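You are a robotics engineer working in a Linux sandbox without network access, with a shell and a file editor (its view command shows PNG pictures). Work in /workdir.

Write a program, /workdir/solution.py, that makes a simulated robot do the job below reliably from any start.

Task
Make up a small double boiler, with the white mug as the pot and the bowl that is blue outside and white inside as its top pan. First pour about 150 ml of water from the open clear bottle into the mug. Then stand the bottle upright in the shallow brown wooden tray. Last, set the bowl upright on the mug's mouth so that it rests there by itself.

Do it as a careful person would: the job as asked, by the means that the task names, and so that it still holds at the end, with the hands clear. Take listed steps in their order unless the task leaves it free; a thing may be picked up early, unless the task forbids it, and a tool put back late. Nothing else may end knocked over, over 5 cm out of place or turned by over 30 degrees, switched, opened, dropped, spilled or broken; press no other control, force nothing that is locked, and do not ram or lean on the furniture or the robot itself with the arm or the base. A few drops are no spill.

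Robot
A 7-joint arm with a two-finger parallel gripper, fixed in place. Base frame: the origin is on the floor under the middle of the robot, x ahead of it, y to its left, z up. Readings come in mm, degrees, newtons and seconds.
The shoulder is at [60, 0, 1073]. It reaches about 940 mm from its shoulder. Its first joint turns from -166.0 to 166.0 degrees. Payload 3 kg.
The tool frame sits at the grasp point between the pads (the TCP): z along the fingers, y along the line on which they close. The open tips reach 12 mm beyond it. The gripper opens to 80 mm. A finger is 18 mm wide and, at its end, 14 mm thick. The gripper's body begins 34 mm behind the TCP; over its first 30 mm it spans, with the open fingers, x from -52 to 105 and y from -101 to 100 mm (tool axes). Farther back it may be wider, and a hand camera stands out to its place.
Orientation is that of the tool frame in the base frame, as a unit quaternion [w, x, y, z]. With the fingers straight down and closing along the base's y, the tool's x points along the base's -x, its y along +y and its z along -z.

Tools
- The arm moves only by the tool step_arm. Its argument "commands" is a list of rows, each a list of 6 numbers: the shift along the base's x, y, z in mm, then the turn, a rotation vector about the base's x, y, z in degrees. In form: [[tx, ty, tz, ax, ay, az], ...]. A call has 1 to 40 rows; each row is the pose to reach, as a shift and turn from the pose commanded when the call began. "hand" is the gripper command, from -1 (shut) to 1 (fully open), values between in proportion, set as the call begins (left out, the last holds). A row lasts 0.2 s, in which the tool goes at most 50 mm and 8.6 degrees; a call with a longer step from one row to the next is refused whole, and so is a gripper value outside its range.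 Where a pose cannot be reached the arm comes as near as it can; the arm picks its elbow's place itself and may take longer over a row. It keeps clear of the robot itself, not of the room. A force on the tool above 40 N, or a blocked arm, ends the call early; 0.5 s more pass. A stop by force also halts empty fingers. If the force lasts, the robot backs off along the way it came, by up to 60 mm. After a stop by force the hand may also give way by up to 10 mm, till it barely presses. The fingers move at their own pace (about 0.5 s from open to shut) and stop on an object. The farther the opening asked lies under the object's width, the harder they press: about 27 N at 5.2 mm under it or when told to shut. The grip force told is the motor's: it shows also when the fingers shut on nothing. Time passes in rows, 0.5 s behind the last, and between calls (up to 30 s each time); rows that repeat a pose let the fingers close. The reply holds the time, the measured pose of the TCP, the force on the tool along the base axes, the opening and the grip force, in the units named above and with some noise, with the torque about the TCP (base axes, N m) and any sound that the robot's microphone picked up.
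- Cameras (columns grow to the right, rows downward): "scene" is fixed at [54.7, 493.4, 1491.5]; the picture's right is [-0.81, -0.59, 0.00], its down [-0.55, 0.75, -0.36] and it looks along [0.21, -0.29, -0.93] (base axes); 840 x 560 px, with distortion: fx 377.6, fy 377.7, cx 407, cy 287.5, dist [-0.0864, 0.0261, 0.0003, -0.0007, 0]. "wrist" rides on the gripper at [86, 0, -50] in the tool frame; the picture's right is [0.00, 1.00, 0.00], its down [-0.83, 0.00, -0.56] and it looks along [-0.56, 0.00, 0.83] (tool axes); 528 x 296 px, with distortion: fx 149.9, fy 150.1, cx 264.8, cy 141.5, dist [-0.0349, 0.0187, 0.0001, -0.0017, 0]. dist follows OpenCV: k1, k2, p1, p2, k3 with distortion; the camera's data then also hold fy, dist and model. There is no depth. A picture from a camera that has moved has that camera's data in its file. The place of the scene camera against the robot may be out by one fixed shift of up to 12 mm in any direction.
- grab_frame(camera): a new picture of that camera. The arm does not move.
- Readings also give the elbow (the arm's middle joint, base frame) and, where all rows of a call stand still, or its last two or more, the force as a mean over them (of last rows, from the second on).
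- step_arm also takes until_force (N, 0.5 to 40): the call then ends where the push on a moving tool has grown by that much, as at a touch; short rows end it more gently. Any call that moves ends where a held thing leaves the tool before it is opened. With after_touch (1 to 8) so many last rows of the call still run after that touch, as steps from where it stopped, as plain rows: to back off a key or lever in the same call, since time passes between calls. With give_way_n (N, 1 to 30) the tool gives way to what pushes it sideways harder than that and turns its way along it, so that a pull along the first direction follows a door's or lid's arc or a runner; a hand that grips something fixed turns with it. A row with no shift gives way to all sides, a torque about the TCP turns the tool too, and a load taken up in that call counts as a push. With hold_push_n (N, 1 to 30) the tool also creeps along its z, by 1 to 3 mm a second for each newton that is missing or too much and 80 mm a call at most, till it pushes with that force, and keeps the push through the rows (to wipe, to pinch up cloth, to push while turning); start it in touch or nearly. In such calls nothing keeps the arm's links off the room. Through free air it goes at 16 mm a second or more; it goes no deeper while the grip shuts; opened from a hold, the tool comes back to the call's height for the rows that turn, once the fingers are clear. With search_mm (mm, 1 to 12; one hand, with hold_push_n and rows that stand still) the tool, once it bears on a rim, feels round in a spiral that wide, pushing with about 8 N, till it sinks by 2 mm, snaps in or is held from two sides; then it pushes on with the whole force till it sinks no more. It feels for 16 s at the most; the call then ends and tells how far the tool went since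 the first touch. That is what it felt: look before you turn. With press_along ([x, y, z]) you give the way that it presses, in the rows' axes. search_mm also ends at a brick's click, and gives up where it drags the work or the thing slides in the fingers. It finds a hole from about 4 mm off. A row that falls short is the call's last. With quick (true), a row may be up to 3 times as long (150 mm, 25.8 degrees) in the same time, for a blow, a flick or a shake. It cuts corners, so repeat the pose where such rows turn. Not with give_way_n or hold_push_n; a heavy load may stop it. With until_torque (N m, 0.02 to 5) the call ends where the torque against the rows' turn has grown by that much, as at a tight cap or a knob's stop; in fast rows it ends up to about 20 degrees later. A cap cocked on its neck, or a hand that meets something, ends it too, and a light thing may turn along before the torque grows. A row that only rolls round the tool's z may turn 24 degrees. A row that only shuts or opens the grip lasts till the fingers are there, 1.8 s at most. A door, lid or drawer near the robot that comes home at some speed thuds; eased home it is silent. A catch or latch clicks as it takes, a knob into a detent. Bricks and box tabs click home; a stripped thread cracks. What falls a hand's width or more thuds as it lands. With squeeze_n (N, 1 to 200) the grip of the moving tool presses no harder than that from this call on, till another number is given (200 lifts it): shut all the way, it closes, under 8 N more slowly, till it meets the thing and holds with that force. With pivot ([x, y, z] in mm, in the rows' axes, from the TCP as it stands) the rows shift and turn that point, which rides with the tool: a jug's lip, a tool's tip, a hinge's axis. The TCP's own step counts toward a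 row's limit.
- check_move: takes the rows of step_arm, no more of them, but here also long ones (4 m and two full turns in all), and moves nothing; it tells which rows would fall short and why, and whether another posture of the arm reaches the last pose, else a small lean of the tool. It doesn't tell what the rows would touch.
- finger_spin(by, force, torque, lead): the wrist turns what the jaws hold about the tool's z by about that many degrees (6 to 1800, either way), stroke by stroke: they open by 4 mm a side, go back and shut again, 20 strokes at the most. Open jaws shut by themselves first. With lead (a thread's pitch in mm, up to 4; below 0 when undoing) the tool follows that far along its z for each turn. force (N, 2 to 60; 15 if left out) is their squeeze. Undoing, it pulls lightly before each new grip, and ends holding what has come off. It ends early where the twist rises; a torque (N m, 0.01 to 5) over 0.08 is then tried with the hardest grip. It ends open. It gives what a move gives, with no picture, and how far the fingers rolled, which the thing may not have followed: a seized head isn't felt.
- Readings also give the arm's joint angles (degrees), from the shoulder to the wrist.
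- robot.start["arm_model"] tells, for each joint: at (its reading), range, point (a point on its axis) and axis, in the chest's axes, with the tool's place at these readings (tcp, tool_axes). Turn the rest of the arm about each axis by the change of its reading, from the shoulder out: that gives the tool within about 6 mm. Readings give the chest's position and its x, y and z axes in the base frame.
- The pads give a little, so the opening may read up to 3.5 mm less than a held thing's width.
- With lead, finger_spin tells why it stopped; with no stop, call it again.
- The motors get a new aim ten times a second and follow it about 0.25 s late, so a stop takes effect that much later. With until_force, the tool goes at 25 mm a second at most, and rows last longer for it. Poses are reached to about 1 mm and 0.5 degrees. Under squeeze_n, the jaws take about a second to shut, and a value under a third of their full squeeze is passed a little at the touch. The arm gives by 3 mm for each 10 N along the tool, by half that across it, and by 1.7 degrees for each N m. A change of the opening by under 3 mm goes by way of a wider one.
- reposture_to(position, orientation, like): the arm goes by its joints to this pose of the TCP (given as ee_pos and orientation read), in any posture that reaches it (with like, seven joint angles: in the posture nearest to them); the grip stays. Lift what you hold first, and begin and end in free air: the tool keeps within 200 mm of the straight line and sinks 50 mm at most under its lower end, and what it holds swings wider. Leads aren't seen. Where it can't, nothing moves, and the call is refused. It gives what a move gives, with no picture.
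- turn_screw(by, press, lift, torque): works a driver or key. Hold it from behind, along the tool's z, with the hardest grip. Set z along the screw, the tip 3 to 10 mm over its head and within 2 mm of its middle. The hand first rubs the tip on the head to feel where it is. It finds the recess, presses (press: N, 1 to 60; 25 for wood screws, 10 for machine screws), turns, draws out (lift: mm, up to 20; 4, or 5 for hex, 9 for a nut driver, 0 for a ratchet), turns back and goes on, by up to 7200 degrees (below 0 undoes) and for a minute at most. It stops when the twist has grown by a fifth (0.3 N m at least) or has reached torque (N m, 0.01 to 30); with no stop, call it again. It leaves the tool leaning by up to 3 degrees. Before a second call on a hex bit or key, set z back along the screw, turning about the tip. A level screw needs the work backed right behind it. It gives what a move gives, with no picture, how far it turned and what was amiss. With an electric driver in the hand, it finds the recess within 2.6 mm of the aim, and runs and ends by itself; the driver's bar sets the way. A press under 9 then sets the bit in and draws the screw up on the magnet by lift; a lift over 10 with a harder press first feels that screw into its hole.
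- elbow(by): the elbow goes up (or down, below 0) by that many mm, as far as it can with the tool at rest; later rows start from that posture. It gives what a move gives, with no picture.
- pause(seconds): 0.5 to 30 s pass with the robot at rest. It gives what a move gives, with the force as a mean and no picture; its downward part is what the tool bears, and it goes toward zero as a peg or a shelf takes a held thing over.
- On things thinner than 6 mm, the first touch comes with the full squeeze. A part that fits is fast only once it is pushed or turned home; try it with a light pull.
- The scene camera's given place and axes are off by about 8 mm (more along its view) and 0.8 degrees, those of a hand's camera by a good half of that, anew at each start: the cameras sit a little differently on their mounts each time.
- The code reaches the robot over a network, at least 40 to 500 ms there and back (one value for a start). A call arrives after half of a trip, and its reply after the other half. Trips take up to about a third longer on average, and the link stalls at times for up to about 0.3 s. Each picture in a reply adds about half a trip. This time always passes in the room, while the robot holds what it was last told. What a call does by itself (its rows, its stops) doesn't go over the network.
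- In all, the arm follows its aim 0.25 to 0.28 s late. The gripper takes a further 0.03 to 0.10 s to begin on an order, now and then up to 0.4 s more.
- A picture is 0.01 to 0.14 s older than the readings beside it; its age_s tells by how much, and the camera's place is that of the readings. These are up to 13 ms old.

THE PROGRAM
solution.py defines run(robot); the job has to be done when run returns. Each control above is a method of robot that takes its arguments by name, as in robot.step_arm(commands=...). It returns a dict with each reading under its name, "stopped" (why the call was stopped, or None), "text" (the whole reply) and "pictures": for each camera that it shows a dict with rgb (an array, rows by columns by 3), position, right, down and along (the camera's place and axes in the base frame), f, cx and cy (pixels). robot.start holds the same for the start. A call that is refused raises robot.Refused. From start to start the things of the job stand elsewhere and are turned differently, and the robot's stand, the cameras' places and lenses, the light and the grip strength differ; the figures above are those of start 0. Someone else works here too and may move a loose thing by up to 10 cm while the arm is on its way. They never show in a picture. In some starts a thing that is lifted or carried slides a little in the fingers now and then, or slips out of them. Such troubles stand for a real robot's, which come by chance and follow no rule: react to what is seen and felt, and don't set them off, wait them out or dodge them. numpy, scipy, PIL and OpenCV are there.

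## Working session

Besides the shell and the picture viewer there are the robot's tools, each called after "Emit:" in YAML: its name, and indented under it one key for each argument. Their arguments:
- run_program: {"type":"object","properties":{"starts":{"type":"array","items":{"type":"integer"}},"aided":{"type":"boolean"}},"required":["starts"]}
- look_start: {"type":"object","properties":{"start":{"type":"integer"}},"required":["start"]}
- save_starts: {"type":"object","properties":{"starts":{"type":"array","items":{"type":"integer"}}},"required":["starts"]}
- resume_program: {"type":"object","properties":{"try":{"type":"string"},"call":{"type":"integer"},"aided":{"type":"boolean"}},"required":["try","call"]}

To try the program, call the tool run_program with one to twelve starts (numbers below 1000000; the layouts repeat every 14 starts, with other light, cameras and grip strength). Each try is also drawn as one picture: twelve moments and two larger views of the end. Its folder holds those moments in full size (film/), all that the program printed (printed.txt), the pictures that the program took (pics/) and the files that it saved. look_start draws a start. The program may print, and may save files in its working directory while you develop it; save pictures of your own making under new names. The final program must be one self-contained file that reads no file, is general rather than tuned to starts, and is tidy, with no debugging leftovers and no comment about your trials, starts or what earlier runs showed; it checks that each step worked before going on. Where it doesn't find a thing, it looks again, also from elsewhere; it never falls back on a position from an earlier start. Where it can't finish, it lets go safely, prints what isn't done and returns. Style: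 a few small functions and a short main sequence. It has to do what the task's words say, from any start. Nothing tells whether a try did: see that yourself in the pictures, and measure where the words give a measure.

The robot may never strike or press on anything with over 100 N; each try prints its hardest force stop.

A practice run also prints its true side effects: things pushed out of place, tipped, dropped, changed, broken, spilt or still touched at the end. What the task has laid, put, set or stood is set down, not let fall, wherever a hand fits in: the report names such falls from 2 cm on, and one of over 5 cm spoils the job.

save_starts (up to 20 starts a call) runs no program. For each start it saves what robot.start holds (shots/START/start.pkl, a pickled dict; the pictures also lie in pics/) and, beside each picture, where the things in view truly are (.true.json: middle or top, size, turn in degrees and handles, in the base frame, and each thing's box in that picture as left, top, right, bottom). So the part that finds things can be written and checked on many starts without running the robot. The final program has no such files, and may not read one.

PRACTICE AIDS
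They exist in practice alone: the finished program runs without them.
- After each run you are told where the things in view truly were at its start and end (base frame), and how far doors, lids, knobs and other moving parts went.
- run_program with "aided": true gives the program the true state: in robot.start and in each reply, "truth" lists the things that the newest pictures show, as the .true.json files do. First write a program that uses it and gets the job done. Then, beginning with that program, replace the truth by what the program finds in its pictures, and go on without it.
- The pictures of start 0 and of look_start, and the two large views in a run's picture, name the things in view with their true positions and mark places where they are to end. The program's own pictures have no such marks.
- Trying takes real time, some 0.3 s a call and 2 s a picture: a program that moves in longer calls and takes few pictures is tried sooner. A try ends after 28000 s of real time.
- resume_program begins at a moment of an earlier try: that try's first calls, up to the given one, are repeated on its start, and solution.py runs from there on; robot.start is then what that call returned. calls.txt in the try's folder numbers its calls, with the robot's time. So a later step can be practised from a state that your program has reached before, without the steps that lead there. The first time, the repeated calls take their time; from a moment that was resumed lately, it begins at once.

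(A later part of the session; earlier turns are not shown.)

View /tmp/a.png

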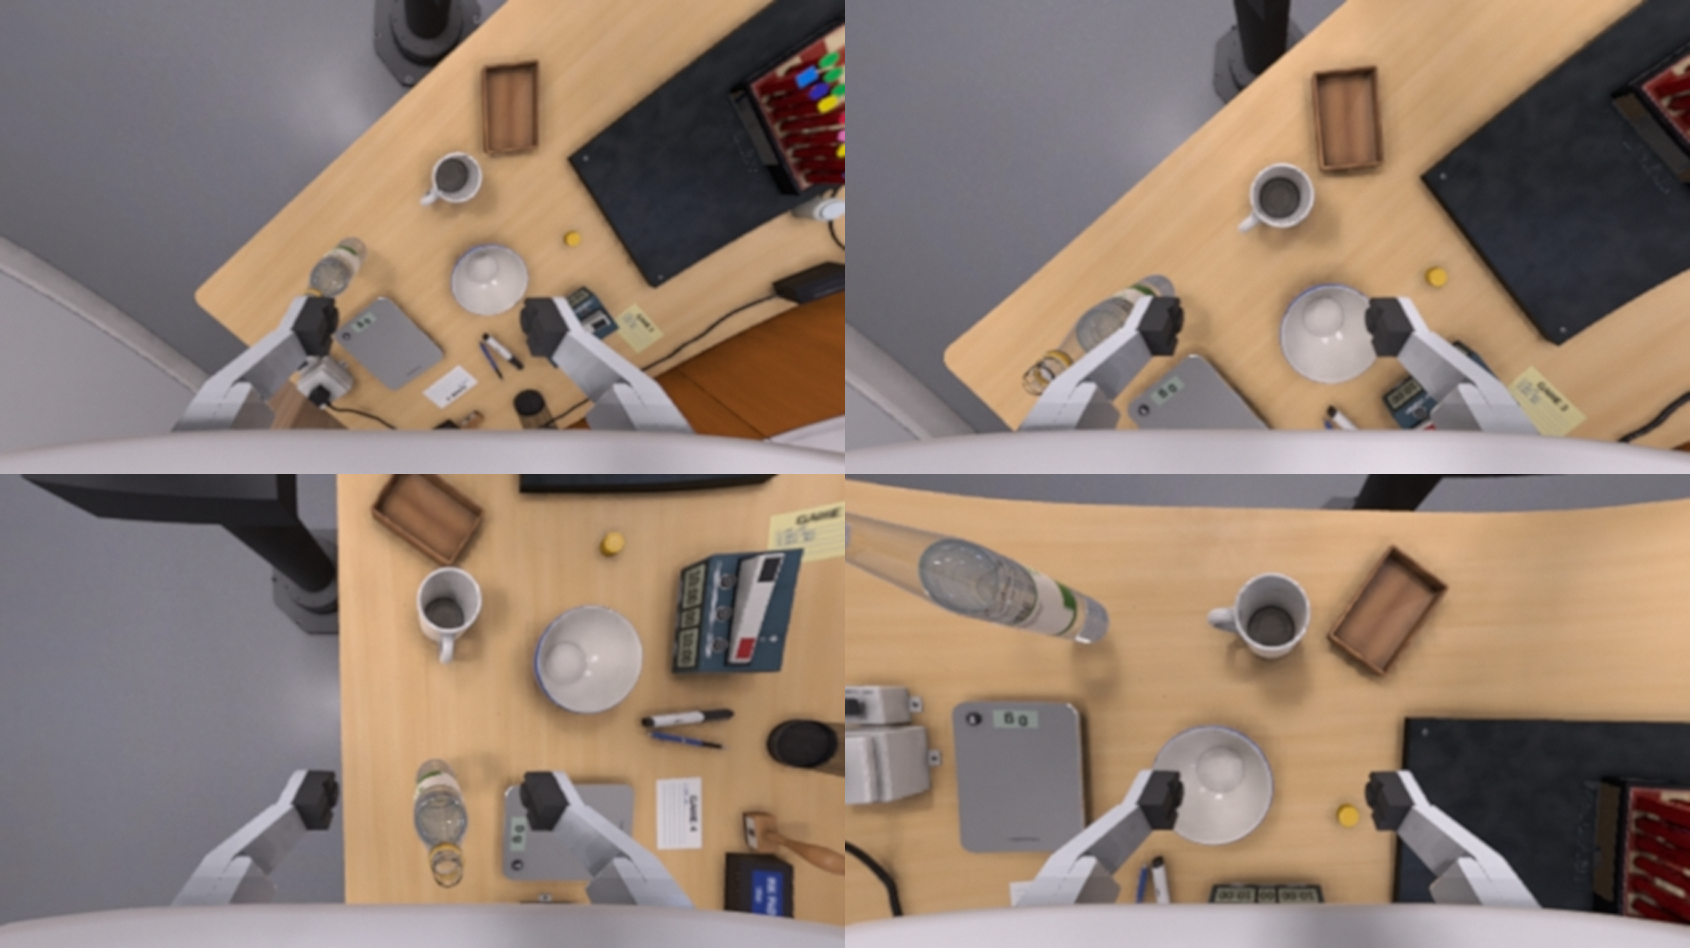

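View /tmp/b.png

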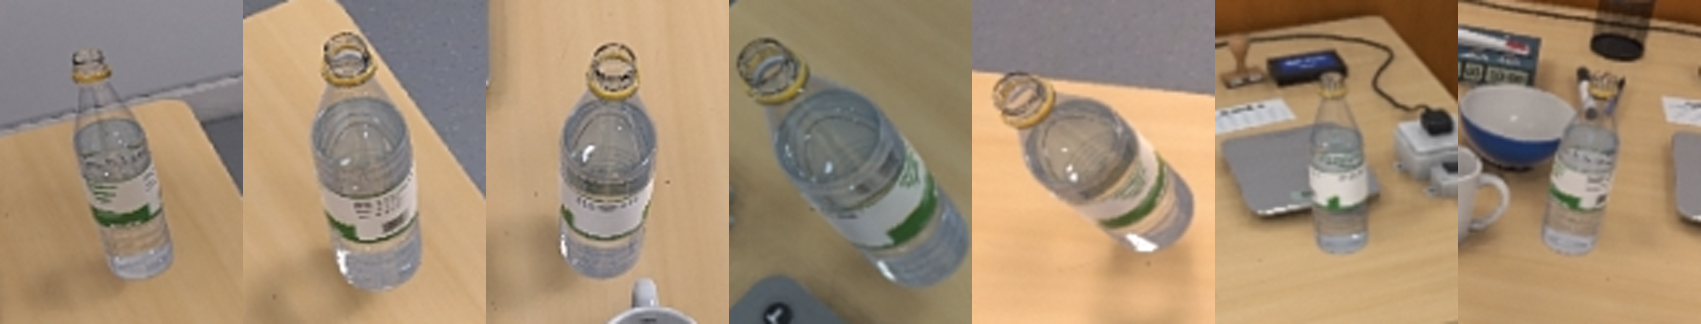

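```bash
mkdir -p /workdir/dev; cd /workdir/dev; cat > kin.py <<'EOF'
import numpy as np
from scipy.spatial.transform import Rotation as Rot
class Arm:
    def __init__(s, start):
        m=start['arm_model']; c=np.array(start['chest position'])
        s.at=np.array(m['at']); s.lo,s.hi=np.array(m['range']).T
        s.pt=np.array(m['point'])+c; s.ax=np.array(m['axis']); s.ax/=np.linalg.norm(s.ax,axis=1)[:,None]
        s.tcp=np.array(m['tcp'])+c; s.R0=np.array(m['tool_axes']).T
    def fk(s,q):
        q=np.atleast_2d(q); n=len(q)
        R=np.tile(np.eye(3),(n,1,1)); t=np.zeros((n,3)); P=[];A=[]
        for i in range(7):
            P.append(R@s.pt[i]+t); A.append(R@s.ax[i])
            Ri=Rot.from_rotvec(np.radians(q[:,i]-s.at[i])[:,None]*s.ax[i]).as_matrix()
            R=R@Ri; t=P[-1]-R@s.pt[i]
        return np.stack(P,1),np.stack(A,1),R@s.tcp+t,R@s.R0
    def ik(s,q,p,R,it=30,w=None):
        q=np.array(np.atleast_2d(q),float)
        for k in range(it):
            P,A,t,Rt=s.fk(q)
            e=np.c_[(p-t)/300,Rot.from_matrix(R@Rt.transpose(0,2,1)).as_rotvec()]
            J=np.concatenate([np.cross(A,t[:,None]-P)/300,A],2).transpose(0,2,1)
            d=(J.transpose(0,2,1)@np.linalg.solve(J@J.transpose(0,2,1)+1e-3*np.eye(6),e[...,None]))[...,0]
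            d/=np.maximum(1,np.abs(d).max(1)/0.3)[:,None]
            q=np.clip(q+np.degrees(d),s.lo,s.hi)
        return q,np.linalg.norm(e,axis=1)*300
    def balls(s,q):
        P,A,t,R=s.fk(q); W=P[:,4]; z=R[:,:,2]
        B=[(W,58),(W+80*A[:,5],55),(W+75*A[:,5]-100*A[:,4],40),(W-220*A[:,4],60),(P[:,3],90),(t-245*z,50),(t-190*z,50),(t-130*z,48)]
        return np.stack([b[0] for b in B],1),np.array([b[1] for b in B])
def side(h,pitch):
    # tool z along heading, x up
    return Rot.from_euler('ZY',np.c_[np.atleast_1d(h),np.atleast_1d(pitch)+0*np.atleast_1d(h)],degrees=True).as_matrix()@np.array([[0,0,1],[0,-1,0],[1,0,0.]])
EOF
cat > t1.py <<'EOF'
import pickle, json, numpy as np
from kin import *
np.set_printoptions(precision=0,suppress=True,linewidth=200)
s=pickle.load(open('../shots/0/start.pkl','rb')); arm=Arm(s)
print(arm.fk([41.2, 22.9, 15.2, 73.8, -3.7, 104.0, 6.0])[2], arm.fk([58.3, 49.5, 18.3, 53.7, -23.0, 107.3, -18.0])[2])
rng=np.random.default_rng(0)
for r in (350,450,600,750,850,900):
  print('r',r)
  for h in range(-60,121,15):
    n=60
    q0=np.c_[rng.uniform(-80,80,n),rng.uniform(0,70,n),rng.uniform(-90,90,n),rng.uniform(40,140,n),rng.uniform(-150,150,n),rng.uniform(20,140,n),rng.uniform(-150,100,n)]
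    q,e=arm.ik(q0,np.array([60+r,0,840.]),side(h,8)[0],60)
    c,rad=arm.balls(q); low=(c[:,:,2]-rad).min(1)-740
    mar=np.minimum(q-arm.lo,arm.hi-q).min(1)
    sc=np.where(e<1,np.minimum(low,60)+np.minimum(mar,35),-999)
    i=sc.argmax()
    if e[i]<1: print('  h',h,q[i],'low %.0f margin %.0f'%(low[i],mar[i]),'elbow',arm.fk(q[i])[0][0,3])
EOF
python3 t1.py
```

```text
[[ 419.  479. 1151.]] [[ 350.  600. 1000.]]
r 350
  h -60 [ 11.  24.  20. 155. -90.  90.  -3.] low 70 margin 19 elbow [ 248.   67. 1331.]
  h -45 [ 97.  39. -55. 161. -90.  51.   5.] low 70 margin 13 elbow [  99.  241. 1290.]
  h -30 [ 122.   75.  -62.  162. -105.   18.   34.] low 70 margin 12 elbow [ -43.  307. 1116.]
  h -15 [ -65.  -64.  125.  166. -124.   42.   48.] low 70 margin 8 elbow [  -8.  305. 1168.]
  h 0 [ 108.   63.  -48.  171. -134.   64.   57.] low 70 margin 3 elbow [  25.  310. 1168.]
  h 15 [-100.   45.   53.  169.  127.   60.  -35.] low 70 margin 5 elbow [  82. -266. 1262.]
  h 30 [-95.  37.  53. 166. 111.  57. -18.] low 70 margin 8 elbow [ 106. -234. 1296.]
  h 45 [-96.  38.  55. 161.  90.  52.  -5.] low 70 margin 13 elbow [ 103. -237. 1293.]
  h 60 [ -8.  24. -23. 155.  90.  91.   3.] low 70 margin 19 elbow [ 252.  -61. 1330.]
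  h 75 [ 29.  47. -56. 146.  90. 119.   3.] low 70 margin 28 elbow [ 322.   66. 1256.]
  h 90 [  8.  36. -37. 138.  70. 106.   4.] low 70 margin 36 elbow [ 303.  -14. 1291.]
  h 105 [-90.  59.  56. 135.  10.  70.  45.] low 70 margin 39 elbow [ 127. -294. 1198.]
  h 120 [  0.  39. -23. 122.  45. 107.   5.] low 70 margin 52 elbow [ 317.  -30. 1273.]
r 450
  h -60 [ 40.  28. -15. 141. -90.  75. -11.] low 70 margin 33 elbow [ 242.  127. 1313.]
  h -45 [-87. -58. 117. 147. -90.  33.   2.] low 70 margin 27 elbow [ 117.  292. 1208.]
  h -30 [  86.   47.  -57.  151. -119.   48.   18.] low 70 margin 23 elbow [ 149.  255. 1257.]
  h -15 [ -86.  -61.  120.  153. -137.   48.   43.] low 70 margin 21 elbow [ 110.  301. 1190.]
  h 0 [  93.   66.  -57.  158. -150.   64.   56.] low 70 margin 14 elbow [ 113.  310. 1159.]
  h 15 [-95.  62.  60. 153. 137.  47. -44.] low 70 margin 21 elbow [ 106. -304. 1184.]
  h 30 [-97.  65.  64. 148. 117.  32. -29.] low 70 margin 26 elbow [  96. -308. 1175.]
  h 45 [-99.  68.  67. 147.  85.  23.  -2.] low 70 margin 27 elbow [  89. -313. 1160.]
  h 60 [-37.  28.  11. 141.  91.  76.  11.] low 70 margin 33 elbow [ 246. -118. 1314.]
  h 75 [-72.  44.  46. 135.  58.  60.  24.] low 70 margin 39 elbow [ 195. -230. 1262.]
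  h 90 [ 18.  48. -45. 122.  83. 117.  12.] low 70 margin 51 elbow [ 340.   31. 1239.]
  h 105 [  3.  45. -28. 112.  64. 111.  13.] low 70 margin 54 elbow [ 337.  -23. 1244.]
  h 120 [ 21.  61. -48. 100.  65. 130.   4.] low 70 margin 38 elbow [ 365.   50. 1179.]
r 600
  h -60 [  11.   39.    7.  117. -101.   81.  -25.] low 70 margin 57 elbow [ 318.   59. 1265.]
  h -45 [  52.   44.  -39.  123. -103.   52.  -11.] low 70 margin 51 elbow [ 264.  179. 1254.]
  h -30 [  47.   40.  -35.  128. -128.   54.    0.] low 70 margin 36 elbow [ 268.  153. 1273.]
  h -15 [  73.   64.  -60.  128. -146.   42.   38.] low 70 margin 18 elbow [ 219.  267. 1175.]
  h 0 [  71.   65.  -59.  133. -163.   58.   49.] low 70 margin 1 elbow [ 226.  264. 1169.]
  h 15 [-74.  66.  61. 128. 146.  41. -40.] low 70 margin 18 elbow [ 214. -273. 1165.]
  h 30 [-55.  44.  43. 127. 126.  49.  -4.] low 70 margin 38 elbow [ 258. -184. 1257.]
  h 45 [-25.  36.  11. 124. 113.  68.  16.] low 70 margin 50 elbow [ 293.  -93. 1282.]
  h 60 [ 21.  50. -42. 118. 118. 102.  30.] low 70 margin 46 elbow [ 342.   51. 1230.]
  h 75 [ 14.  53. -39. 107. 104. 108.  30.] low 70 margin 46 elbow [ 356.   22. 1210.]
  h 90 [-53.  61.  41.  97.  40.  73.  45.] low 70 margin 38 elbow [ 288. -212. 1171.]
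  h 105 [-24.  59.   7.  79.  54. 102.  38.] low 70 margin 40 elbow [ 351. -117. 1166.]
  h 120 [-18.  70.   2.  58.  50. 119.  39.] low 70 margin 29 elbow [ 370.  -97. 1106.]
r 750
  h -60 [   2.   58.   15.   84. -108.   81.  -41.] low 70 margin 41 elbow [ 369.   32. 1173.]
  h -45 [ 33.  56. -29.  92. -99.  48. -28.] low 70 margin 43 elbow [ 336.  132. 1188.]
  h -30 [  32.   54.  -30.   96. -124.   43.  -12.] low 70 margin 40 elbow [ 333.  123. 1203.]
  h -15 [  50.   68.  -54.   96. -145.   32.   26.] low 70 margin 19 elbow [ 312.  195. 1147.]
  h 0 [  63.   95.  -72.   99. -163.   38.   72.] low 70 margin 1 elbow [ 272.  243. 1020.]
  h 15 [-51.  70.  56.  96. 145.  30. -29.] low 70 margin 19 elbow [ 309. -202. 1136.]
  h 30 [-41.  59.  41.  95. 119.  36.   7.] low 70 margin 40 elbow [ 325. -157. 1182.]
  h 45 [  9.  54. -24.  95. 128.  75.  38.] low 70 margin 36 elbow [ 362.   15. 1197.]
  h 60 [-16.  57.   3.  83.  96.  71.  40.] low 70 margin 42 elbow [ 360.  -79. 1177.]
  h 75 [-15.  66.  -0.  67.  84.  85.  47.] low 70 margin 33 elbow [ 371.  -84. 1128.]
  h 90 [-24.  90.  28.  28.  48.  96.  64.] low 70 margin 9 elbow [ 365.  -93. 1001.]
r 850
  h -60 [ 12.  82.  -2.  38. -91.  69. -60.] low 48 margin 17 elbow [ 378.   64. 1035.]
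  h -45 [   7.   69.    2.   61. -110.   58.  -47.] low 70 margin 30 elbow [ 382.   42. 1111.]
  h -30 [   4.   64.    0.   69. -129.   46.  -36.] low 70 margin 35 elbow [ 379.   25. 1140.]
  h -15 [  27.   71.  -39.   66. -138.   25.    3.] low 70 margin 26 elbow [ 369.   98. 1115.]
  h 0 [  43.   96.  -74.   67. -162.   25.   66.] low 70 margin 2 elbow [ 342.  156. 1017.]
  h 15 [-24.  69.  34.  67. 140.  27.   0.] low 70 margin 24 elbow [ 370.  -88. 1123.]
  h 30 [ -9.  64.   7.  69. 125.  43.  33.] low 70 margin 35 elbow [ 377.  -41. 1138.]
  h 45 [ -5.  69.  -5.  61. 113.  59.  48.] low 70 margin 30 elbow [ 382.  -37. 1111.]
  h 60 [-12.  82.   2.  38.  91.  69.  60.] low 70 margin 17 elbow [ 378.  -63. 1035.]
r 900
  h -30 [   1.   79.    7.   43. -125.   41.  -50.] low 69 margin 20 elbow [ 386.   13. 1055.]
  h -15 [   2.   77.   -3.   43. -141.   26.  -30.] low 70 margin 22 elbow [ 386.    7. 1063.]
  h 0 [-17.  93.  58.  27. 155.  11. -37.] low 70 margin 6 elbow [ 380.  -24. 1012.]
  h 15 [ -2.  77.   3.  43. 142.  26.  30.] low 70 margin 22 elbow [ 386.   -6. 1063.]
  h 30 [ -2.  79.  -3.  43. 122.  40.  49.] low 70 margin 20 elbow [ 386.  -16. 1054.]
```

```bash
cd /workdir; cat dev/kin.py > solution.py; cat >> solution.py <<'EOF'
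np.set_printoptions(precision=1,suppress=True,linewidth=200)
class Bot:
    def __init__(s,robot):
        s.robot=robot; s.r=robot.start; s.arm=Arm(robot.start)
    def pose(s):
        w,x,y,z=s.r['orientation']
        return np.array(s.r['ee_pos'],float), Rot.from_quat([x,y,z,w]).as_matrix()
    def q(s): return np.array(s.r['joint angles'])
    def follow(s,poses,tag='',**kw):
        q=s.q()
        for p,R in poses: q=s.arm.ik(q,p,R,6)[0][0]
        for k in range(0,len(poses),40):
            p0,R0=s.pose()
            rows=[list(np.r_[p-p0,Rot.from_matrix(R@R0.T).as_rotvec(degrees=True)]) for p,R in poses[k:k+40]]
            s.r=s.robot.step_arm(commands=rows,**kw)
        p,R=s.pose()
        print(tag,'t',s.r['time'],'err',p-poses[-1][0],Rot.from_matrix(R@poses[-1][1].T).as_rotvec(degrees=True),'q',s.q(),'pred',q,'w',s.r['width'],s.r['finger_force'],s.r['stopped'])
    def go(s,p,R,mm=25,deg=5,**kw):
        p0,R0=s.pose(); d=np.array(p)-p0; a=Rot.from_matrix(R@R0.T).as_rotvec()
        n=int(max(np.linalg.norm(d)/mm,np.degrees(np.linalg.norm(a))/deg))+1
        s.follow([(p0+d*(i+1)/n,Rot.from_rotvec(a*(i+1)/n).as_matrix()@R0) for i in range(n)],**kw)
    def weigh(s,t):
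        s.r=s.robot.pause(seconds=t); return s.r['mean force'][2]
    def look(s,cam='wrist'):
        g=s.robot.grab_frame(camera=cam); return {t['name']:t for t in g['truth']}
def run(robot):
    b=Bot(robot); T={t['name']:t for t in robot.start['truth']}
    B=np.array(T['water bottle']['centre']); M=np.array(T['mug']['centre']); h=np.radians(T['mug']['yaw']); M=M-18.5*np.array([np.cos(h),np.sin(h),0])
    az=np.degrees(np.arctan2(B[1],B[0]-60)); H=az+50
    R=side(H,5)[0]; z=R[:,2]
    G=np.array([B[0],B[1],835])-4*z
    pre=G-110*z
    q,e=b.arm.ik([az-15,50,0,100,110,65,30],pre+[0,0,200],R,50); print(q,e)
    x,y,zz,w=Rot.from_matrix(R).as_quat()
    b.r=robot.reposture_to(position=list(pre+[0,0,200]),orientation=[w,x,y,zz],like=list(q[0])); print(b.r['text'])
    b.look()
    print([b.weigh(t) for t in (0.5,0.5,0.5,0.5,1,1,1,1,2,2,2,2,4,4,4,4)])
    b.go(pre+[0,0,80],R,tag='pre'); b.look()
    b.go(pre,R,tag='pre'); b.look()
    b.go(G-55*z,R,tag='near'); b.look(); b.look('scene')
    b.go(G,R,mm=10,tag='at'); b.look()
    b.follow([(G,R)]*4,hand=-1,tag='shut'); print(b.look()['water bottle'])
    b.go(G+[0,0,20],R,mm=5,tag='lift'); print(b.weigh(4),b.r['moment'])
    b.go(G+[0,0,130],R,tag='lift'); print(b.weigh(4),b.r['moment']); print(b.look()['water bottle']); b.look('scene')
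    # mouth in the tool frame
    mouth=R.T@(np.array([B[0],B[1],953])-G); axis=R.T@[0,0,1]
    azm=np.degrees(np.arctan2(M[1],M[0]-60)); H2=azm+60; D=np.radians(azm+95)
    d=np.array([np.cos(D),np.sin(D),0]); k=np.cross([0,0,1],d)
    R2=side(H2,5)[0]
    lip=mouth+13*R2.T@d
    def at(t):
        Rt=Rot.from_rotvec(np.radians(t)*k).as_matrix()@R2
        L=np.array([M[0],M[1],0])+d*np.interp(t,[0,60,90],[-60,-12,-12])+[0,0,np.interp(t,[0,60,70,85],[1080,910,882,865])]
        return L-Rt@lip,Rt
    b.go(*at(0),tag='over'); b.look()
    w0=b.weigh(4); print(w0)
    b.follow([at(t) for t in np.arange(3,46,3)],tag='45'); print(b.weigh(2),b.r['moment']); b.look(); 
    b.follow([at(t) for t in np.arange(47,61,2)],tag='60'); print(b.weigh(2),b.r['moment']); print(b.look()); b.look('scene')
    for t in range(62,92,2):
        b.follow([at(t-1),at(t)],tag=str(t)); ws=[b.weigh(1.5) for _ in range(3)]; print('   ',t,ws,b.r['moment'],[l for l in b.r['text'].split('\n') if 'sound' in l or 'hear' in l])
        if t in (74,80): b.look('scene'); b.look()
        if ws[-1]-w0>1.4: break
    b.follow([at(u) for u in np.linspace(t,0,25)[1:]],tag='back'); print(b.weigh(4)); T2=b.look('scene'); print(T2['water bottle'],T2['mug'])
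    Tr=np.array(T['piece tray']['top']); azt=np.degrees(np.arctan2(Tr[1],Tr[0]-60))
    R3=side(azt+65,5)[0]; P=np.array([Tr[0],Tr[1],840])-4*R3[:,2]
    b.go(P+[0,0,130],R3,tag='tray'); b.look(); b.look('scene')
    b.go(P+[0,0,15],R3,tag='tray'); b.look()
    b.go(P+[0,0,-10],R3,mm=2,until_force=3,tag='down'); print(b.r['text'])
    b.follow([b.pose()]*4,hand=1,tag='open')
    b.go(b.pose()[0]-70*R3[:,2],R3,mm=10,tag='out'); b.look()
    b.go(b.pose()[0]+[0,0,200],R3,tag='up'); print(b.look())
EOF
```

```text
(no output)
```

Emit:
run_program:
  starts: [0]
  aided: true

```text
start 0: the program ran to its end; ended at 242 s after 115 calls; force stops 0; side effects: none; picture: runs/003_start0/film.png
truly, at the start (base frame, mm): water bottle middle [611.0, 469.0, 846.0], turned -28.0 degrees; mug middle [368.0, 480.0, 787.0], turned 0.0 degrees; piece tray top [190.0, 454.0, 745.0], turned -124.0 degrees; bowl middle [420.0, 680.0, 774.0], turned 0.0 degrees
truly, at the end (base frame, mm): water bottle middle [191.0, 451.0, 851.0], turned 23.0 degrees; mug middle [368.0, 480.0, 787.0], turned 0.0 degrees; bowl middle [420.0, 680.0, 774.0], turned 0.0 degrees; piece tray middle [190.0, 454.0, 751.0], turned -124.0 degrees
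truly, parts that move: kitchen scale tare button slides from 0 (shut) to 2 (open) mm: -0 at the start, -0 to -0 on the way, -0 at the end; work light switch turns from -10 (shut) to 10 (open) degrees: 10 at the start, 10 to 10 on the way, 10 at the end
_z': [861.0, 1077.0]} {'name': 'mug', 'centre': [368.0, 480.0, 787.0], 'size': [116.0, 78.0, 95.0], 'yaw': 0.0, 'tilt': 0, 'foot_top_z': [740.0, 835.0], 'handles': [[422.0, 480.0, 795.0]]}
tray t 227.7 err [ 1.1  0.9 -1.1] [-0.   0.2 -0.2] q [ 30.9  11.2  17.7 142.2  85.8  83.   27.6] pred [ 32.2  10.7  16.5 142.4  85.8  83.2  27.6] w 60.7 26.2 None
tray t 230.9 err [ 0.3 -0.7  0.4] [-0.1  0.1 -0.1] q [ 33.8  30.1  14.5 136.   84.4  78.8  15.4] pred [ 32.4  30.5  16.  135.9  84.   78.1  15.3] w 60.7 26.7 None
down t 233.9 err [-0.5 -0.5 15.4] [-0.2  0.  -0.2] q [ 33.9  31.9  14.4 135.2  84.3  78.4  14.5] pred [ 34.3  34.6  14.  133.8  84.   78.1  13.1] w 60.7 26.8 stopped in row 7: the force on the tool changed by as much as was asked; the commanded pose now lies on the row's line, as far along as the tool got
time: 233.9
ee_pos: [192.5, 450.9, 845.7]
orientation: [-0.632, 0.26, 0.69, 0.236]
wrist_force: [1.1, -0.6, -2.7]
moment: [0.02, -0.02, 0.01]
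width: 60.7
finger_force: 26.8
joint angles: [33.9, 31.9, 14.4, 135.2, 84.3, 78.4, 14.5]
elbow: [243.3, 147.8, 1300.4]
joints allow a turn about the tool's z of: [100.0, -220.0]
chest position: [0.1, 0.0, 1073.1]
chest axes: [[1.0, 0.0, 0.0], [0.0, 1.0, 0.0], [0.0, 0.0, 1.0]]
stopped in row 7: the force on the tool changed by as much as was asked; the commanded pose now lies on the row's line, as far along as the tool got
open t 235.9 err [0. 0. 0.] [-0.   0.   0.2] q [ 33.9  31.9  14.4 135.2  84.3  78.4  14.5] pred [ 33.9  31.8  14.5 135.3  84.4  78.3  14.5] w 79.5 0.2 None
out t 238.4 err [-0.1  0.2  0.3] [-0.2 -0.  -0.1] q [ 28.8  30.7  10.  134.7  76.1  83.3  15.9] pred [ 29.1  30.8   9.6 134.6  76.1  83.5  15.7] w 79.5 0.1 None
up t 241.6 err [-0.1  0.3 -1.6] [ 0.2 -0.   0.3] q [ 25.9  -0.3  12.  142.3  78.   93.2  37. ] pred [ 26.8  -0.7  11.  142.5  78.2  93.1  37.4] w 79.5 0.1 None
{'water bottle': {'name': 'water bottle', 'centre': [191.0, 451.0, 851.0], 'size': [64.0, 64.0, 213.0], 'yaw': 23.0, 'tilt': 0, 'foot_top_z': [745.0, 958.0]}, 'mug': {'name': 'mug', 'centre': [368.0, 480.0, 787.0], 'size': [116.0, 78.0, 95.0], 'yaw': 0.0, 'tilt': 0, 'foot_top_z': [740.0, 835.0], 'handles': [[422.0, 480.0, 795.0]]}, 'bowl': {'name': 'bowl', 'centre': [420.0, 680.0, 774.0], 'size': [150.0, 148.0, 68.0], 'yaw': 0.0, 'tilt': 0, 'foot_top_z': [740.0, 808.0]}, 'piece tray': {'name': 'piece tray', 'centre': [190.0, 454.0, 751.0], 'size': [150.0, 100.0, 22.0], 'yaw': -124.0, 'tilt': 0, 'foot_top_z': [740.0, 762.0]}}
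```

```bash
cd /workdir; cut -c1-330 runs/003_start0/printed.txt | head -75; ls runs/003_start0/pics | grep png | tr '\n' ' '
```

```text
[[ 19.5  20.3  -2.4 115.1  99.2  75.2  44.3]] [0.]
time: 3.3
ee_pos: [611.7, 355.1, 1045.3]
orientation: [-0.48, 0.519, 0.524, 0.475]
wrist_force: [0.4, 0.2, -0.1]
moment: [0.01, 0.0, -0.03]
width: 79.9
finger_force: 0.1
joint angles: [18.1, 20.3, -0.8, 115.0, 98.7, 74.9, 44.3]
elbow: [238.7, 57.5, 1340.1]
chest position: [0.1, 0.0, 1073.1]
chest axes: [[1.0, 0.0, 0.0], [0.0, 1.0, 0.0], [0.0, 0.0, 1.0]]
[-0.03, 0.15, 0.13, -0.04, 0.06, 0.02, -0.13, -0.06, -0.11, 0.12, 0.04, 0.05, -0.05, -0.02, -0.08, 0.04]
pre t 50.3 err [-0.8  0.8  0.5] [ 0.1 -0.1  0.3] q [ 16.7  34.    0.5 112.  101.   76.5  33.2] pred [ 17.6  34.1  -0.5 112.  101.4  76.8  33.4] w 79.9 0.1 None
pre t 52.7 err [-0.4  0.2  0.2] [-0.  -0.1 -0.2] q [ 17.2  44.6  -0.3 107.3 102.7  77.9  27.5] pred [ 16.4  44.7   0.5 107.  102.   77.6  27.6] w 79.9 0.1 None
near t 54.9 err [ 0.7 -0.5 -0. ] [-0.   0.4 -0.2] q [ 20.2  47.5   2.5 102.5 105.7  73.4  28.8] pred [ 20.7  47.5   2.  102.5 105.8  73.7  28.5] w 79.9 0.0 None
at t 58.3 err [-0.1 -0.1 -1.2] [-0.1  0.3 -0.1] q [ 23.3  51.1   5.1  96.4 108.2  68.7  29.7] pred [ 23.8  51.    4.5  96.5 108.4  69.1  29.5] w 79.9 0.1 None
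shut t 61.4 err [ 0.2 -0.  -0. ] [-0.  -0.2 -0.1] q [ 23.2  51.1   5.2  96.4 108.   68.8  29.3] pred [ 23.3  51.    5.1  96.4 108.1  68.8  29.4] w 61.1 26.9 None
{'name': 'water bottle', 'centre': [611.0, 469.0, 847.0], 'size': [64.0, 64.0, 213.0], 'yaw': -28.0, 'tilt': 0, 'foot_top_z': [740.0, 954.0]}
lift t 64.7 err [0.8 0.1 0.1] [ 0.1 -0.2  0.1] q [ 24.2  48.4   4.1  97.9 108.4  69.   30.6] pred [ 23.2  48.4   5.3  98.  107.8  68.4  30.5] w 61.1 26.6 None
-4.13 [-0.05, 0.04, 0.0]
lift t 71.6 err [-2.  -0.4  1.7] [ 0.  -0.2  0. ] q [ 23.4  34.4   5.5 104.4 106.3  66.1  38.2] pred [ 24.4  34.8   4.3 103.9 106.7  66.6  38.5] w 61.1 27.2 None
-4.23 [0.0, 0.04, -0.01]
{'name': 'water bottle', 'centre': [609.0, 468.0, 974.0], 'size': [64.0, 64.0, 213.0], 'yaw': -25.0, 'tilt': 1, 'foot_top_z': [867.0, 1082.0]}
over t 80.3 err [ 1.   1.3 -1.2] [-0.4  0.3 -0.2] q [ 24.7  23.7   6.8 123.4  87.4  82.3  33.8] pred [ 24.2  23.5   7.2 123.7  87.3  82.4  33.2] w 61.0 26.8 None
-4.16
45 t 89.9 err [-0.1 -2.  -1.3] [0.1 0.1 0.3] q [ 34.   21.5   4.5 125.6  80.4  44.9  13. ] pred [ 35.   21.4   3.9 125.5  80.9  44.7  13.1] w 61.1 26.5 None
-4.15 [0.0, 0.1, 0.04]
60 t 95.8 err [-0.5  0.3 -0.2] [-0.  -0.1  0.2] q [ 38.2  21.3   5.7 126.8  83.9  29.9   5.1] pred [ 38.4  21.3   5.4 126.8  84.   30.    5.2] w 61.1 27.1 None
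-4.07 [0.05, 0.09, 0.02]
{'water bottle': {'name': 'water bottle', 'centre': [452.0, 430.0, 867.0], 'size': [64.0, 64.0, 213.0], 'yaw': 22.0, 'tilt': 60, 'foot_top_z': [777.0, 958.0]}, 'mug': {'name': 'mug', 'centre': [368.0, 480.0, 787.0], 'size': [116.0, 78.0, 95.0], 'yaw': 0.0, 'tilt': 0, 'foot_top_z': [740.0, 835.0], 'handles': [[422.0, 480.0, 795.0
62 t 101.2 err [0.8 0.7 0.8] [ 0.1  0.2 -0.1] q [ 38.9  21.5   5.9 126.7  84.8  27.1   3.6] pred [ 39.   21.5   5.9 126.8  85.1  26.9   3.1] w 61.1 26.9 None
    62 [-4.16, -4.17, -4.12] [-0.01, 0.07, -0.02] []
64 t 109.8 err [-0.4 -0.6 -0. ] [-0.1 -0.  -0.1] q [ 39.4  21.6   6.1 126.9  85.9  24.7   1.7] pred [ 39.4  21.7   6.  126.8  85.9  24.8   1.6] w 61.1 26.5 None
    64 [-4.25, -4.05, -4.02] [0.05, 0.04, 0.01] []
66 t 118.3 err [-0.6 -0.6 -0.3] [-0.2 -0.2  0. ] q [ 39.9  21.8   6.3 126.8  86.8  22.6  -0.1] pred [ 39.9  21.9   6.2 126.7  86.8  22.7  -0. ] w 61.1 26.9 None
    66 [-4.08, -3.99, -4.33] [0.05, 0.11, -0.01] []
68 t 127.0 err [0.8 0.4 0.4] [ 0.2 -0.2 -0. ] q [ 42.6  22.1   4.1 126.4  88.9  21.5  -2.4] pred [ 40.4  22.2   6.4 126.5  88.   20.7  -1.8] w 61.1 26.6 None
    68 [-4.05, -4.05, -4.03] [0.0, 0.1, 0.0] []
70 t 135.5 err [0.  0.2 0.3] [-0.   0.4 -0. ] q [ 43.1  22.3   4.1 126.3  89.1  19.8  -2.9] pred [ 43.2  22.4   4.2 126.3  89.8  19.4  -3.7] w 61.1 27.1 None
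    70 [-4.34, -4.1, -4.24] [0.03, 0.1, 0.01] []
72 t 144.1 err [ 0.4 -0.3 -0.4] [0.2 0.  0.2] q [ 43.6  22.2   4.4 126.3  90.7  17.6  -5.3] pred [ 43.8  22.2   4.3 126.3  90.7  17.4  -5.1] w 61.1 26.9 None
    72 [-4.27, -4.18, -4.1] [0.03, 0.11, 0.0] []
74 t 152.6 err [-0.1 -0.2  0.5] [-0.1 -0.  -0. ] q [ 44.3  22.    4.6 126.3  91.4  15.2  -6.3] pred [ 44.2  22.1   4.6 126.2  91.7  15.3  -6.6] w 61.1 26.9 None
    74 [-3.99, -4.05, -4.17] [0.06, 0.1, -0.02] []
76 t 162.3 err [-0.5  0.1 -0.3] [-0.1 -0.1 -0. ] q [ 44.9  22.1   4.8 126.1  92.8  13.   -8.2] pred [ 44.8  22.1   4.7 126.1  92.9  13.3  -8.3] w 61.1 26.5 None
    76 [-4.12, -4.1, -4.18] [0.06, 0.07, -0.02] []
78 t 170.9 err [-0.6  0.5  0.2] [ 0.1 -0.2  0.1] q [ 45.4  22.    5.  125.9  95.   11.1 -11. ] pred [ 45.4  22.    4.9 125.9  94.3  11.2 -10.3] w 61.1 26.9 None
    78 [-4.11, -3.81, -3.86] [0.02, 0.05, 0.0] []
80 t 179.5 err [ 0.3 -0.6  0.4] [ 0.1  0.2 -0. ] q [ 45.9  21.9   5.  125.8  95.5   9.4 -12. ] pred [ 46.   22.    5.  125.6  96.1   9.2 -12.6] w 61.1 26.5 None
    80 [-3.61, -3.56, -3.58] [0.05, 0.08, -0.02] []
82 t 189.3 err [-0.2  0.9  0.4] [ 0.1 -0.1 -0.1] q [ 46.7  22.1   5.1 125.1  98.3   7.1 -15.1] pred [ 46.6  22.1   5.1 125.2  98.2   7.2 -15.2] w 61.0 26.2 None
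    82 [-3.44, -3.17, -3.35] [0.01, 0.08, 0.0] []
84 t 197.8 err [ 0.4  0.1 -0.2] [-0.3 -0.3 -0.1] q [ 47.6  22.3   4.9 124.5 100.9   4.8 -18.5] pred [ 47.4  22.2   4.9 124.7 100.9   5.2 -18.4] w 61.0 26.7 None
    84 [-2.97, -2.75, -2.8] [0.01, 0.07, 0.01] []
86 t 206.3 err [0.  0.1 0.5] [0.2 0.3 0. ] q [ 48.2  22.1   4.8 124.3 103.    3.6 -20.9] pred [ 48.4  22.2   4.6 124.1 103.8   3.4 -21.7] w 61.0 26.8 None
    86 [-2.69, -2.16, -2.47] [0.03, 0.03, 0.0] []
back t 219.4 err [-0.4 -0.4 -0.3] [ 0.1 -0.5  0.1] q [ 23.7  23.4   7.7 123.7  87.   82.1  32.8] pred [ 24.6  23.5   6.8 123.7  87.4  82.5  33.2] w 60.5 26.7 None
-2.32
{'name': 'water bottle', 'centre': [415.0, 447.0, 969.0], 'size': [64.0, 64.0, 213.0], 'yaw': 3.0, 'tilt': 2, 'foot_top_z': [861.0, 1077.0]} {'name': 'mug', 'centre': [368.0, 480.0, 787.0], 'size': [116.0, 78.0, 95.0], 'yaw': 0.0, 'tilt': 0, 'foot_top_z': [740.0, 835.0], 'handles': [[422.0, 480.0, 795.0]]}
tray t 227.7 err [ 1.1  0.9 -1.1] [-0.   0.2 -0.2] q [ 30.9  11.2  17.7 142.2  85.8  83.   27.6] pred [ 32.2  10.7  16.5 142.4  85.8  83.2  27.6] w 60.7 26.2 None
tray t 230.9 err [ 0.3 -0.7  0.4] [-0.1  0.1 -0.1] q [ 33.8  30.1  14.5 136.   84.4  78.8  15.4] pred [ 32.4  30.5  16.  135.9  84.   78.1  15.3] w 60.7 26.7 None
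down t 233.9 err [-0.5 -0.5 15.4] [-0.2  0.  -0.2] q [ 33.9  31.9  14.4 135.2  84.3  78.4  14.5] pred [ 34.3  34.6  14.  133.8  84.   78.1  13.1] w 60.7 26.8 stopped in row 7: the force on the tool changed by as much as was asked; the commanded pose now lies on the row's line, as far along as the tool got
time: 233.9
ee_pos: [192.5, 450.9, 845.7]
orientation: [-0.632, 0.26, 0.69, 0.236]
wrist_force: [1.1, -0.6, -2.7]
moment: [0.02, -0.02, 0.01]
width: 60.7
finger_force: 26.8
joint angles: [33.9, 31.9, 14.4, 135.2, 84.3, 78.4, 14.5]
elbow: [243.3, 147.8, 1300.4]
joints allow a turn about the tool's z of: [100.0, -220.0]
chest position: [0.1, 0.0, 1073.1]
chest axes: [[1.0, 0.0, 0.0], [0.0, 1.0, 0.0], [0.0, 0.0, 1.0]]
000_scene.png 000_wrist.png 002_wrist.png 027_wrist.png 029_wrist.png 032_wrist.png 033_scene.png 035_wrist.png 038_wrist.png 045_wrist.png 046_scene.png 048_wrist.png 054_wrist.png 058_wrist.png 059_scene.png 096_scene.png 097_wrist.png 112_scene.png 113_wrist.png 131_scene.png 133_wrist.png 134_scene.png 136_wrist.png 140_wrist.png 143_wrist.png 
```

View /workdir/runs/003_start0/film.png

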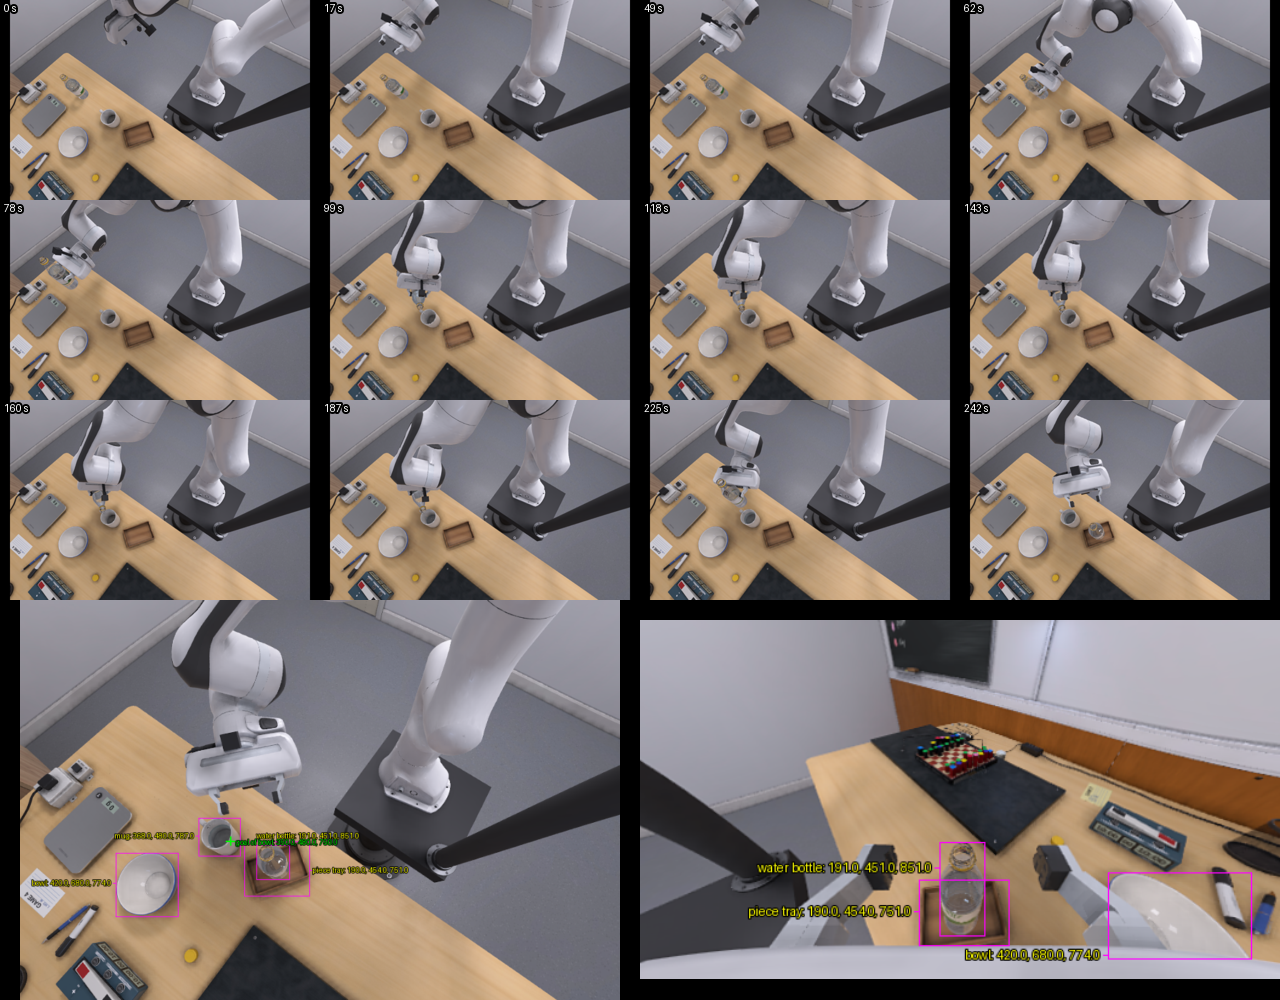

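```bash
cd /workdir; cat > dev/mont.py <<'EOF'
import sys,cv2,numpy as np,glob,os
def mont(files,cols=3,scale=1.0,out='/tmp/a.png'):
    ims=[]
    for f in files:
        im=cv2.imread(f) if isinstance(f,str) else f
        if im.shape[1]!=528: im=cv2.resize(im,(528,296),interpolation=cv2.INTER_AREA)
        im=cv2.resize(im,None,fx=scale,fy=scale,interpolation=cv2.INTER_CUBIC)
        if isinstance(f,str): cv2.putText(im,os.path.basename(f)[:3],(4,16),0,0.55,(0,0,255),2)
        ims.append(im)
    while len(ims)%cols: ims.append(np.zeros_like(ims[0]))
    cv2.imwrite(out,np.vstack([np.hstack(ims[i:i+cols]) for i in range(0,len(ims),cols)]))
if __name__=='__main__':
    d=sys.argv[1]; cols=int(sys.argv[2]); sc=float(sys.argv[3])
    fs=[glob.glob(f'{d}/pics/{k}*.png')[-1] for k in sys.argv[4:]] or sorted(glob.glob(f'{d}/pics/*wrist.png'))
    mont(fs,cols,sc)
EOF
python3 dev/mont.py runs/003_start0 3 1 002 027 029 032 035 045 048 054 058 113 133 136
python3 - <<'EOF'
import pickle
for i in range(14):
    s=pickle.load(open(f'/workdir/shots/{i}/start.pkl','rb')); p=s['pictures']['wrist']
    print(i,p['f'],p['cx'],p['cy'],p['dist'],p['rgb'].shape,(p['position']-s['ee_pos']).round(1),p['along'])
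EOF
```

```text
0 149.9 264.8 141.5 [-0.0349  0.0187  0.0001 -0.0017  0.    ] (296, 528, 3) [-85.8  -0.2  50.4] [ 0.5617 -0.0014 -0.8274]
1 149.9 264.8 141.5 [-0.0349  0.0187  0.0001 -0.0017  0.    ] (296, 528, 3) [-86.1   1.   50.9] [ 0.5611 -0.     -0.8277]
2 149.9 264.8 141.5 [-0.0349  0.0187  0.0001 -0.0017  0.    ] (296, 528, 3) [-86.   -0.2  50.6] [ 5.635e-01  4.000e-04 -8.261e-01]
3 149.9 264.8 141.5 [-0.0349  0.0187  0.0001 -0.0017  0.    ] (296, 528, 3) [-85.7  -0.3  50.7] [ 5.621e-01 -1.000e-04 -8.271e-01]
4 149.9 264.8 141.5 [-0.0349  0.0187  0.0001 -0.0017  0.    ] (296, 528, 3) [-85.9  -0.2  50.7] [ 5.619e-01  7.000e-04 -8.272e-01]
5 149.9 264.8 141.5 [-0.0349  0.0187  0.0001 -0.0017  0.    ] (296, 528, 3) [-86.3  -0.7  50.8] [ 5.631e-01 -7.000e-04 -8.264e-01]
6 149.9 264.8 141.5 [-0.0349  0.0187  0.0001 -0.0017  0.    ] (296, 528, 3) [-86.4   0.5  50.9] [ 5.613e-01  5.000e-04 -8.276e-01]
7 149.9 264.8 141.5 [-0.0349  0.0187  0.0001 -0.0017  0.    ] (296, 528, 3) [-85.8   0.6  50.9] [ 0.562  -0.0021 -0.8271]
8 149.9 264.8 141.5 [-0.0349  0.0187  0.0001 -0.0017  0.    ] (296, 528, 3) [-86.8  -0.4  50.9] [ 5.625e-01  6.000e-04 -8.268e-01]
9 149.9 264.8 141.5 [-0.0349  0.0187  0.0001 -0.0017  0.    ] (296, 528, 3) [-85.8  -0.3  50.7] [ 0.5603  0.003  -0.8283]
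10 149.9 264.8 141.5 [-0.0349  0.0187  0.0001 -0.0017  0.    ] (296, 528, 3) [-86.3   0.6  50.8] [ 0.5613  0.0009 -0.8276]
11 149.9 264.8 141.5 [-0.0349  0.0187  0.0001 -0.0017  0.    ] (296, 528, 3) [-86.   -0.6  51. ] [ 5.631e-01 -8.000e-04 -8.264e-01]
12 149.9 264.8 141.5 [-0.0349  0.0187  0.0001 -0.0017  0.    ] (296, 528, 3) [-85.   -0.1  50.1] [ 0.5613 -0.0013 -0.8276]
13 149.9 264.8 141.5 [-0.0349  0.0187  0.0001 -0.0017  0.    ] (296, 528, 3) [-85.8   0.8  51. ] [ 5.627e-01 -2.000e-04 -8.267e-01]
```

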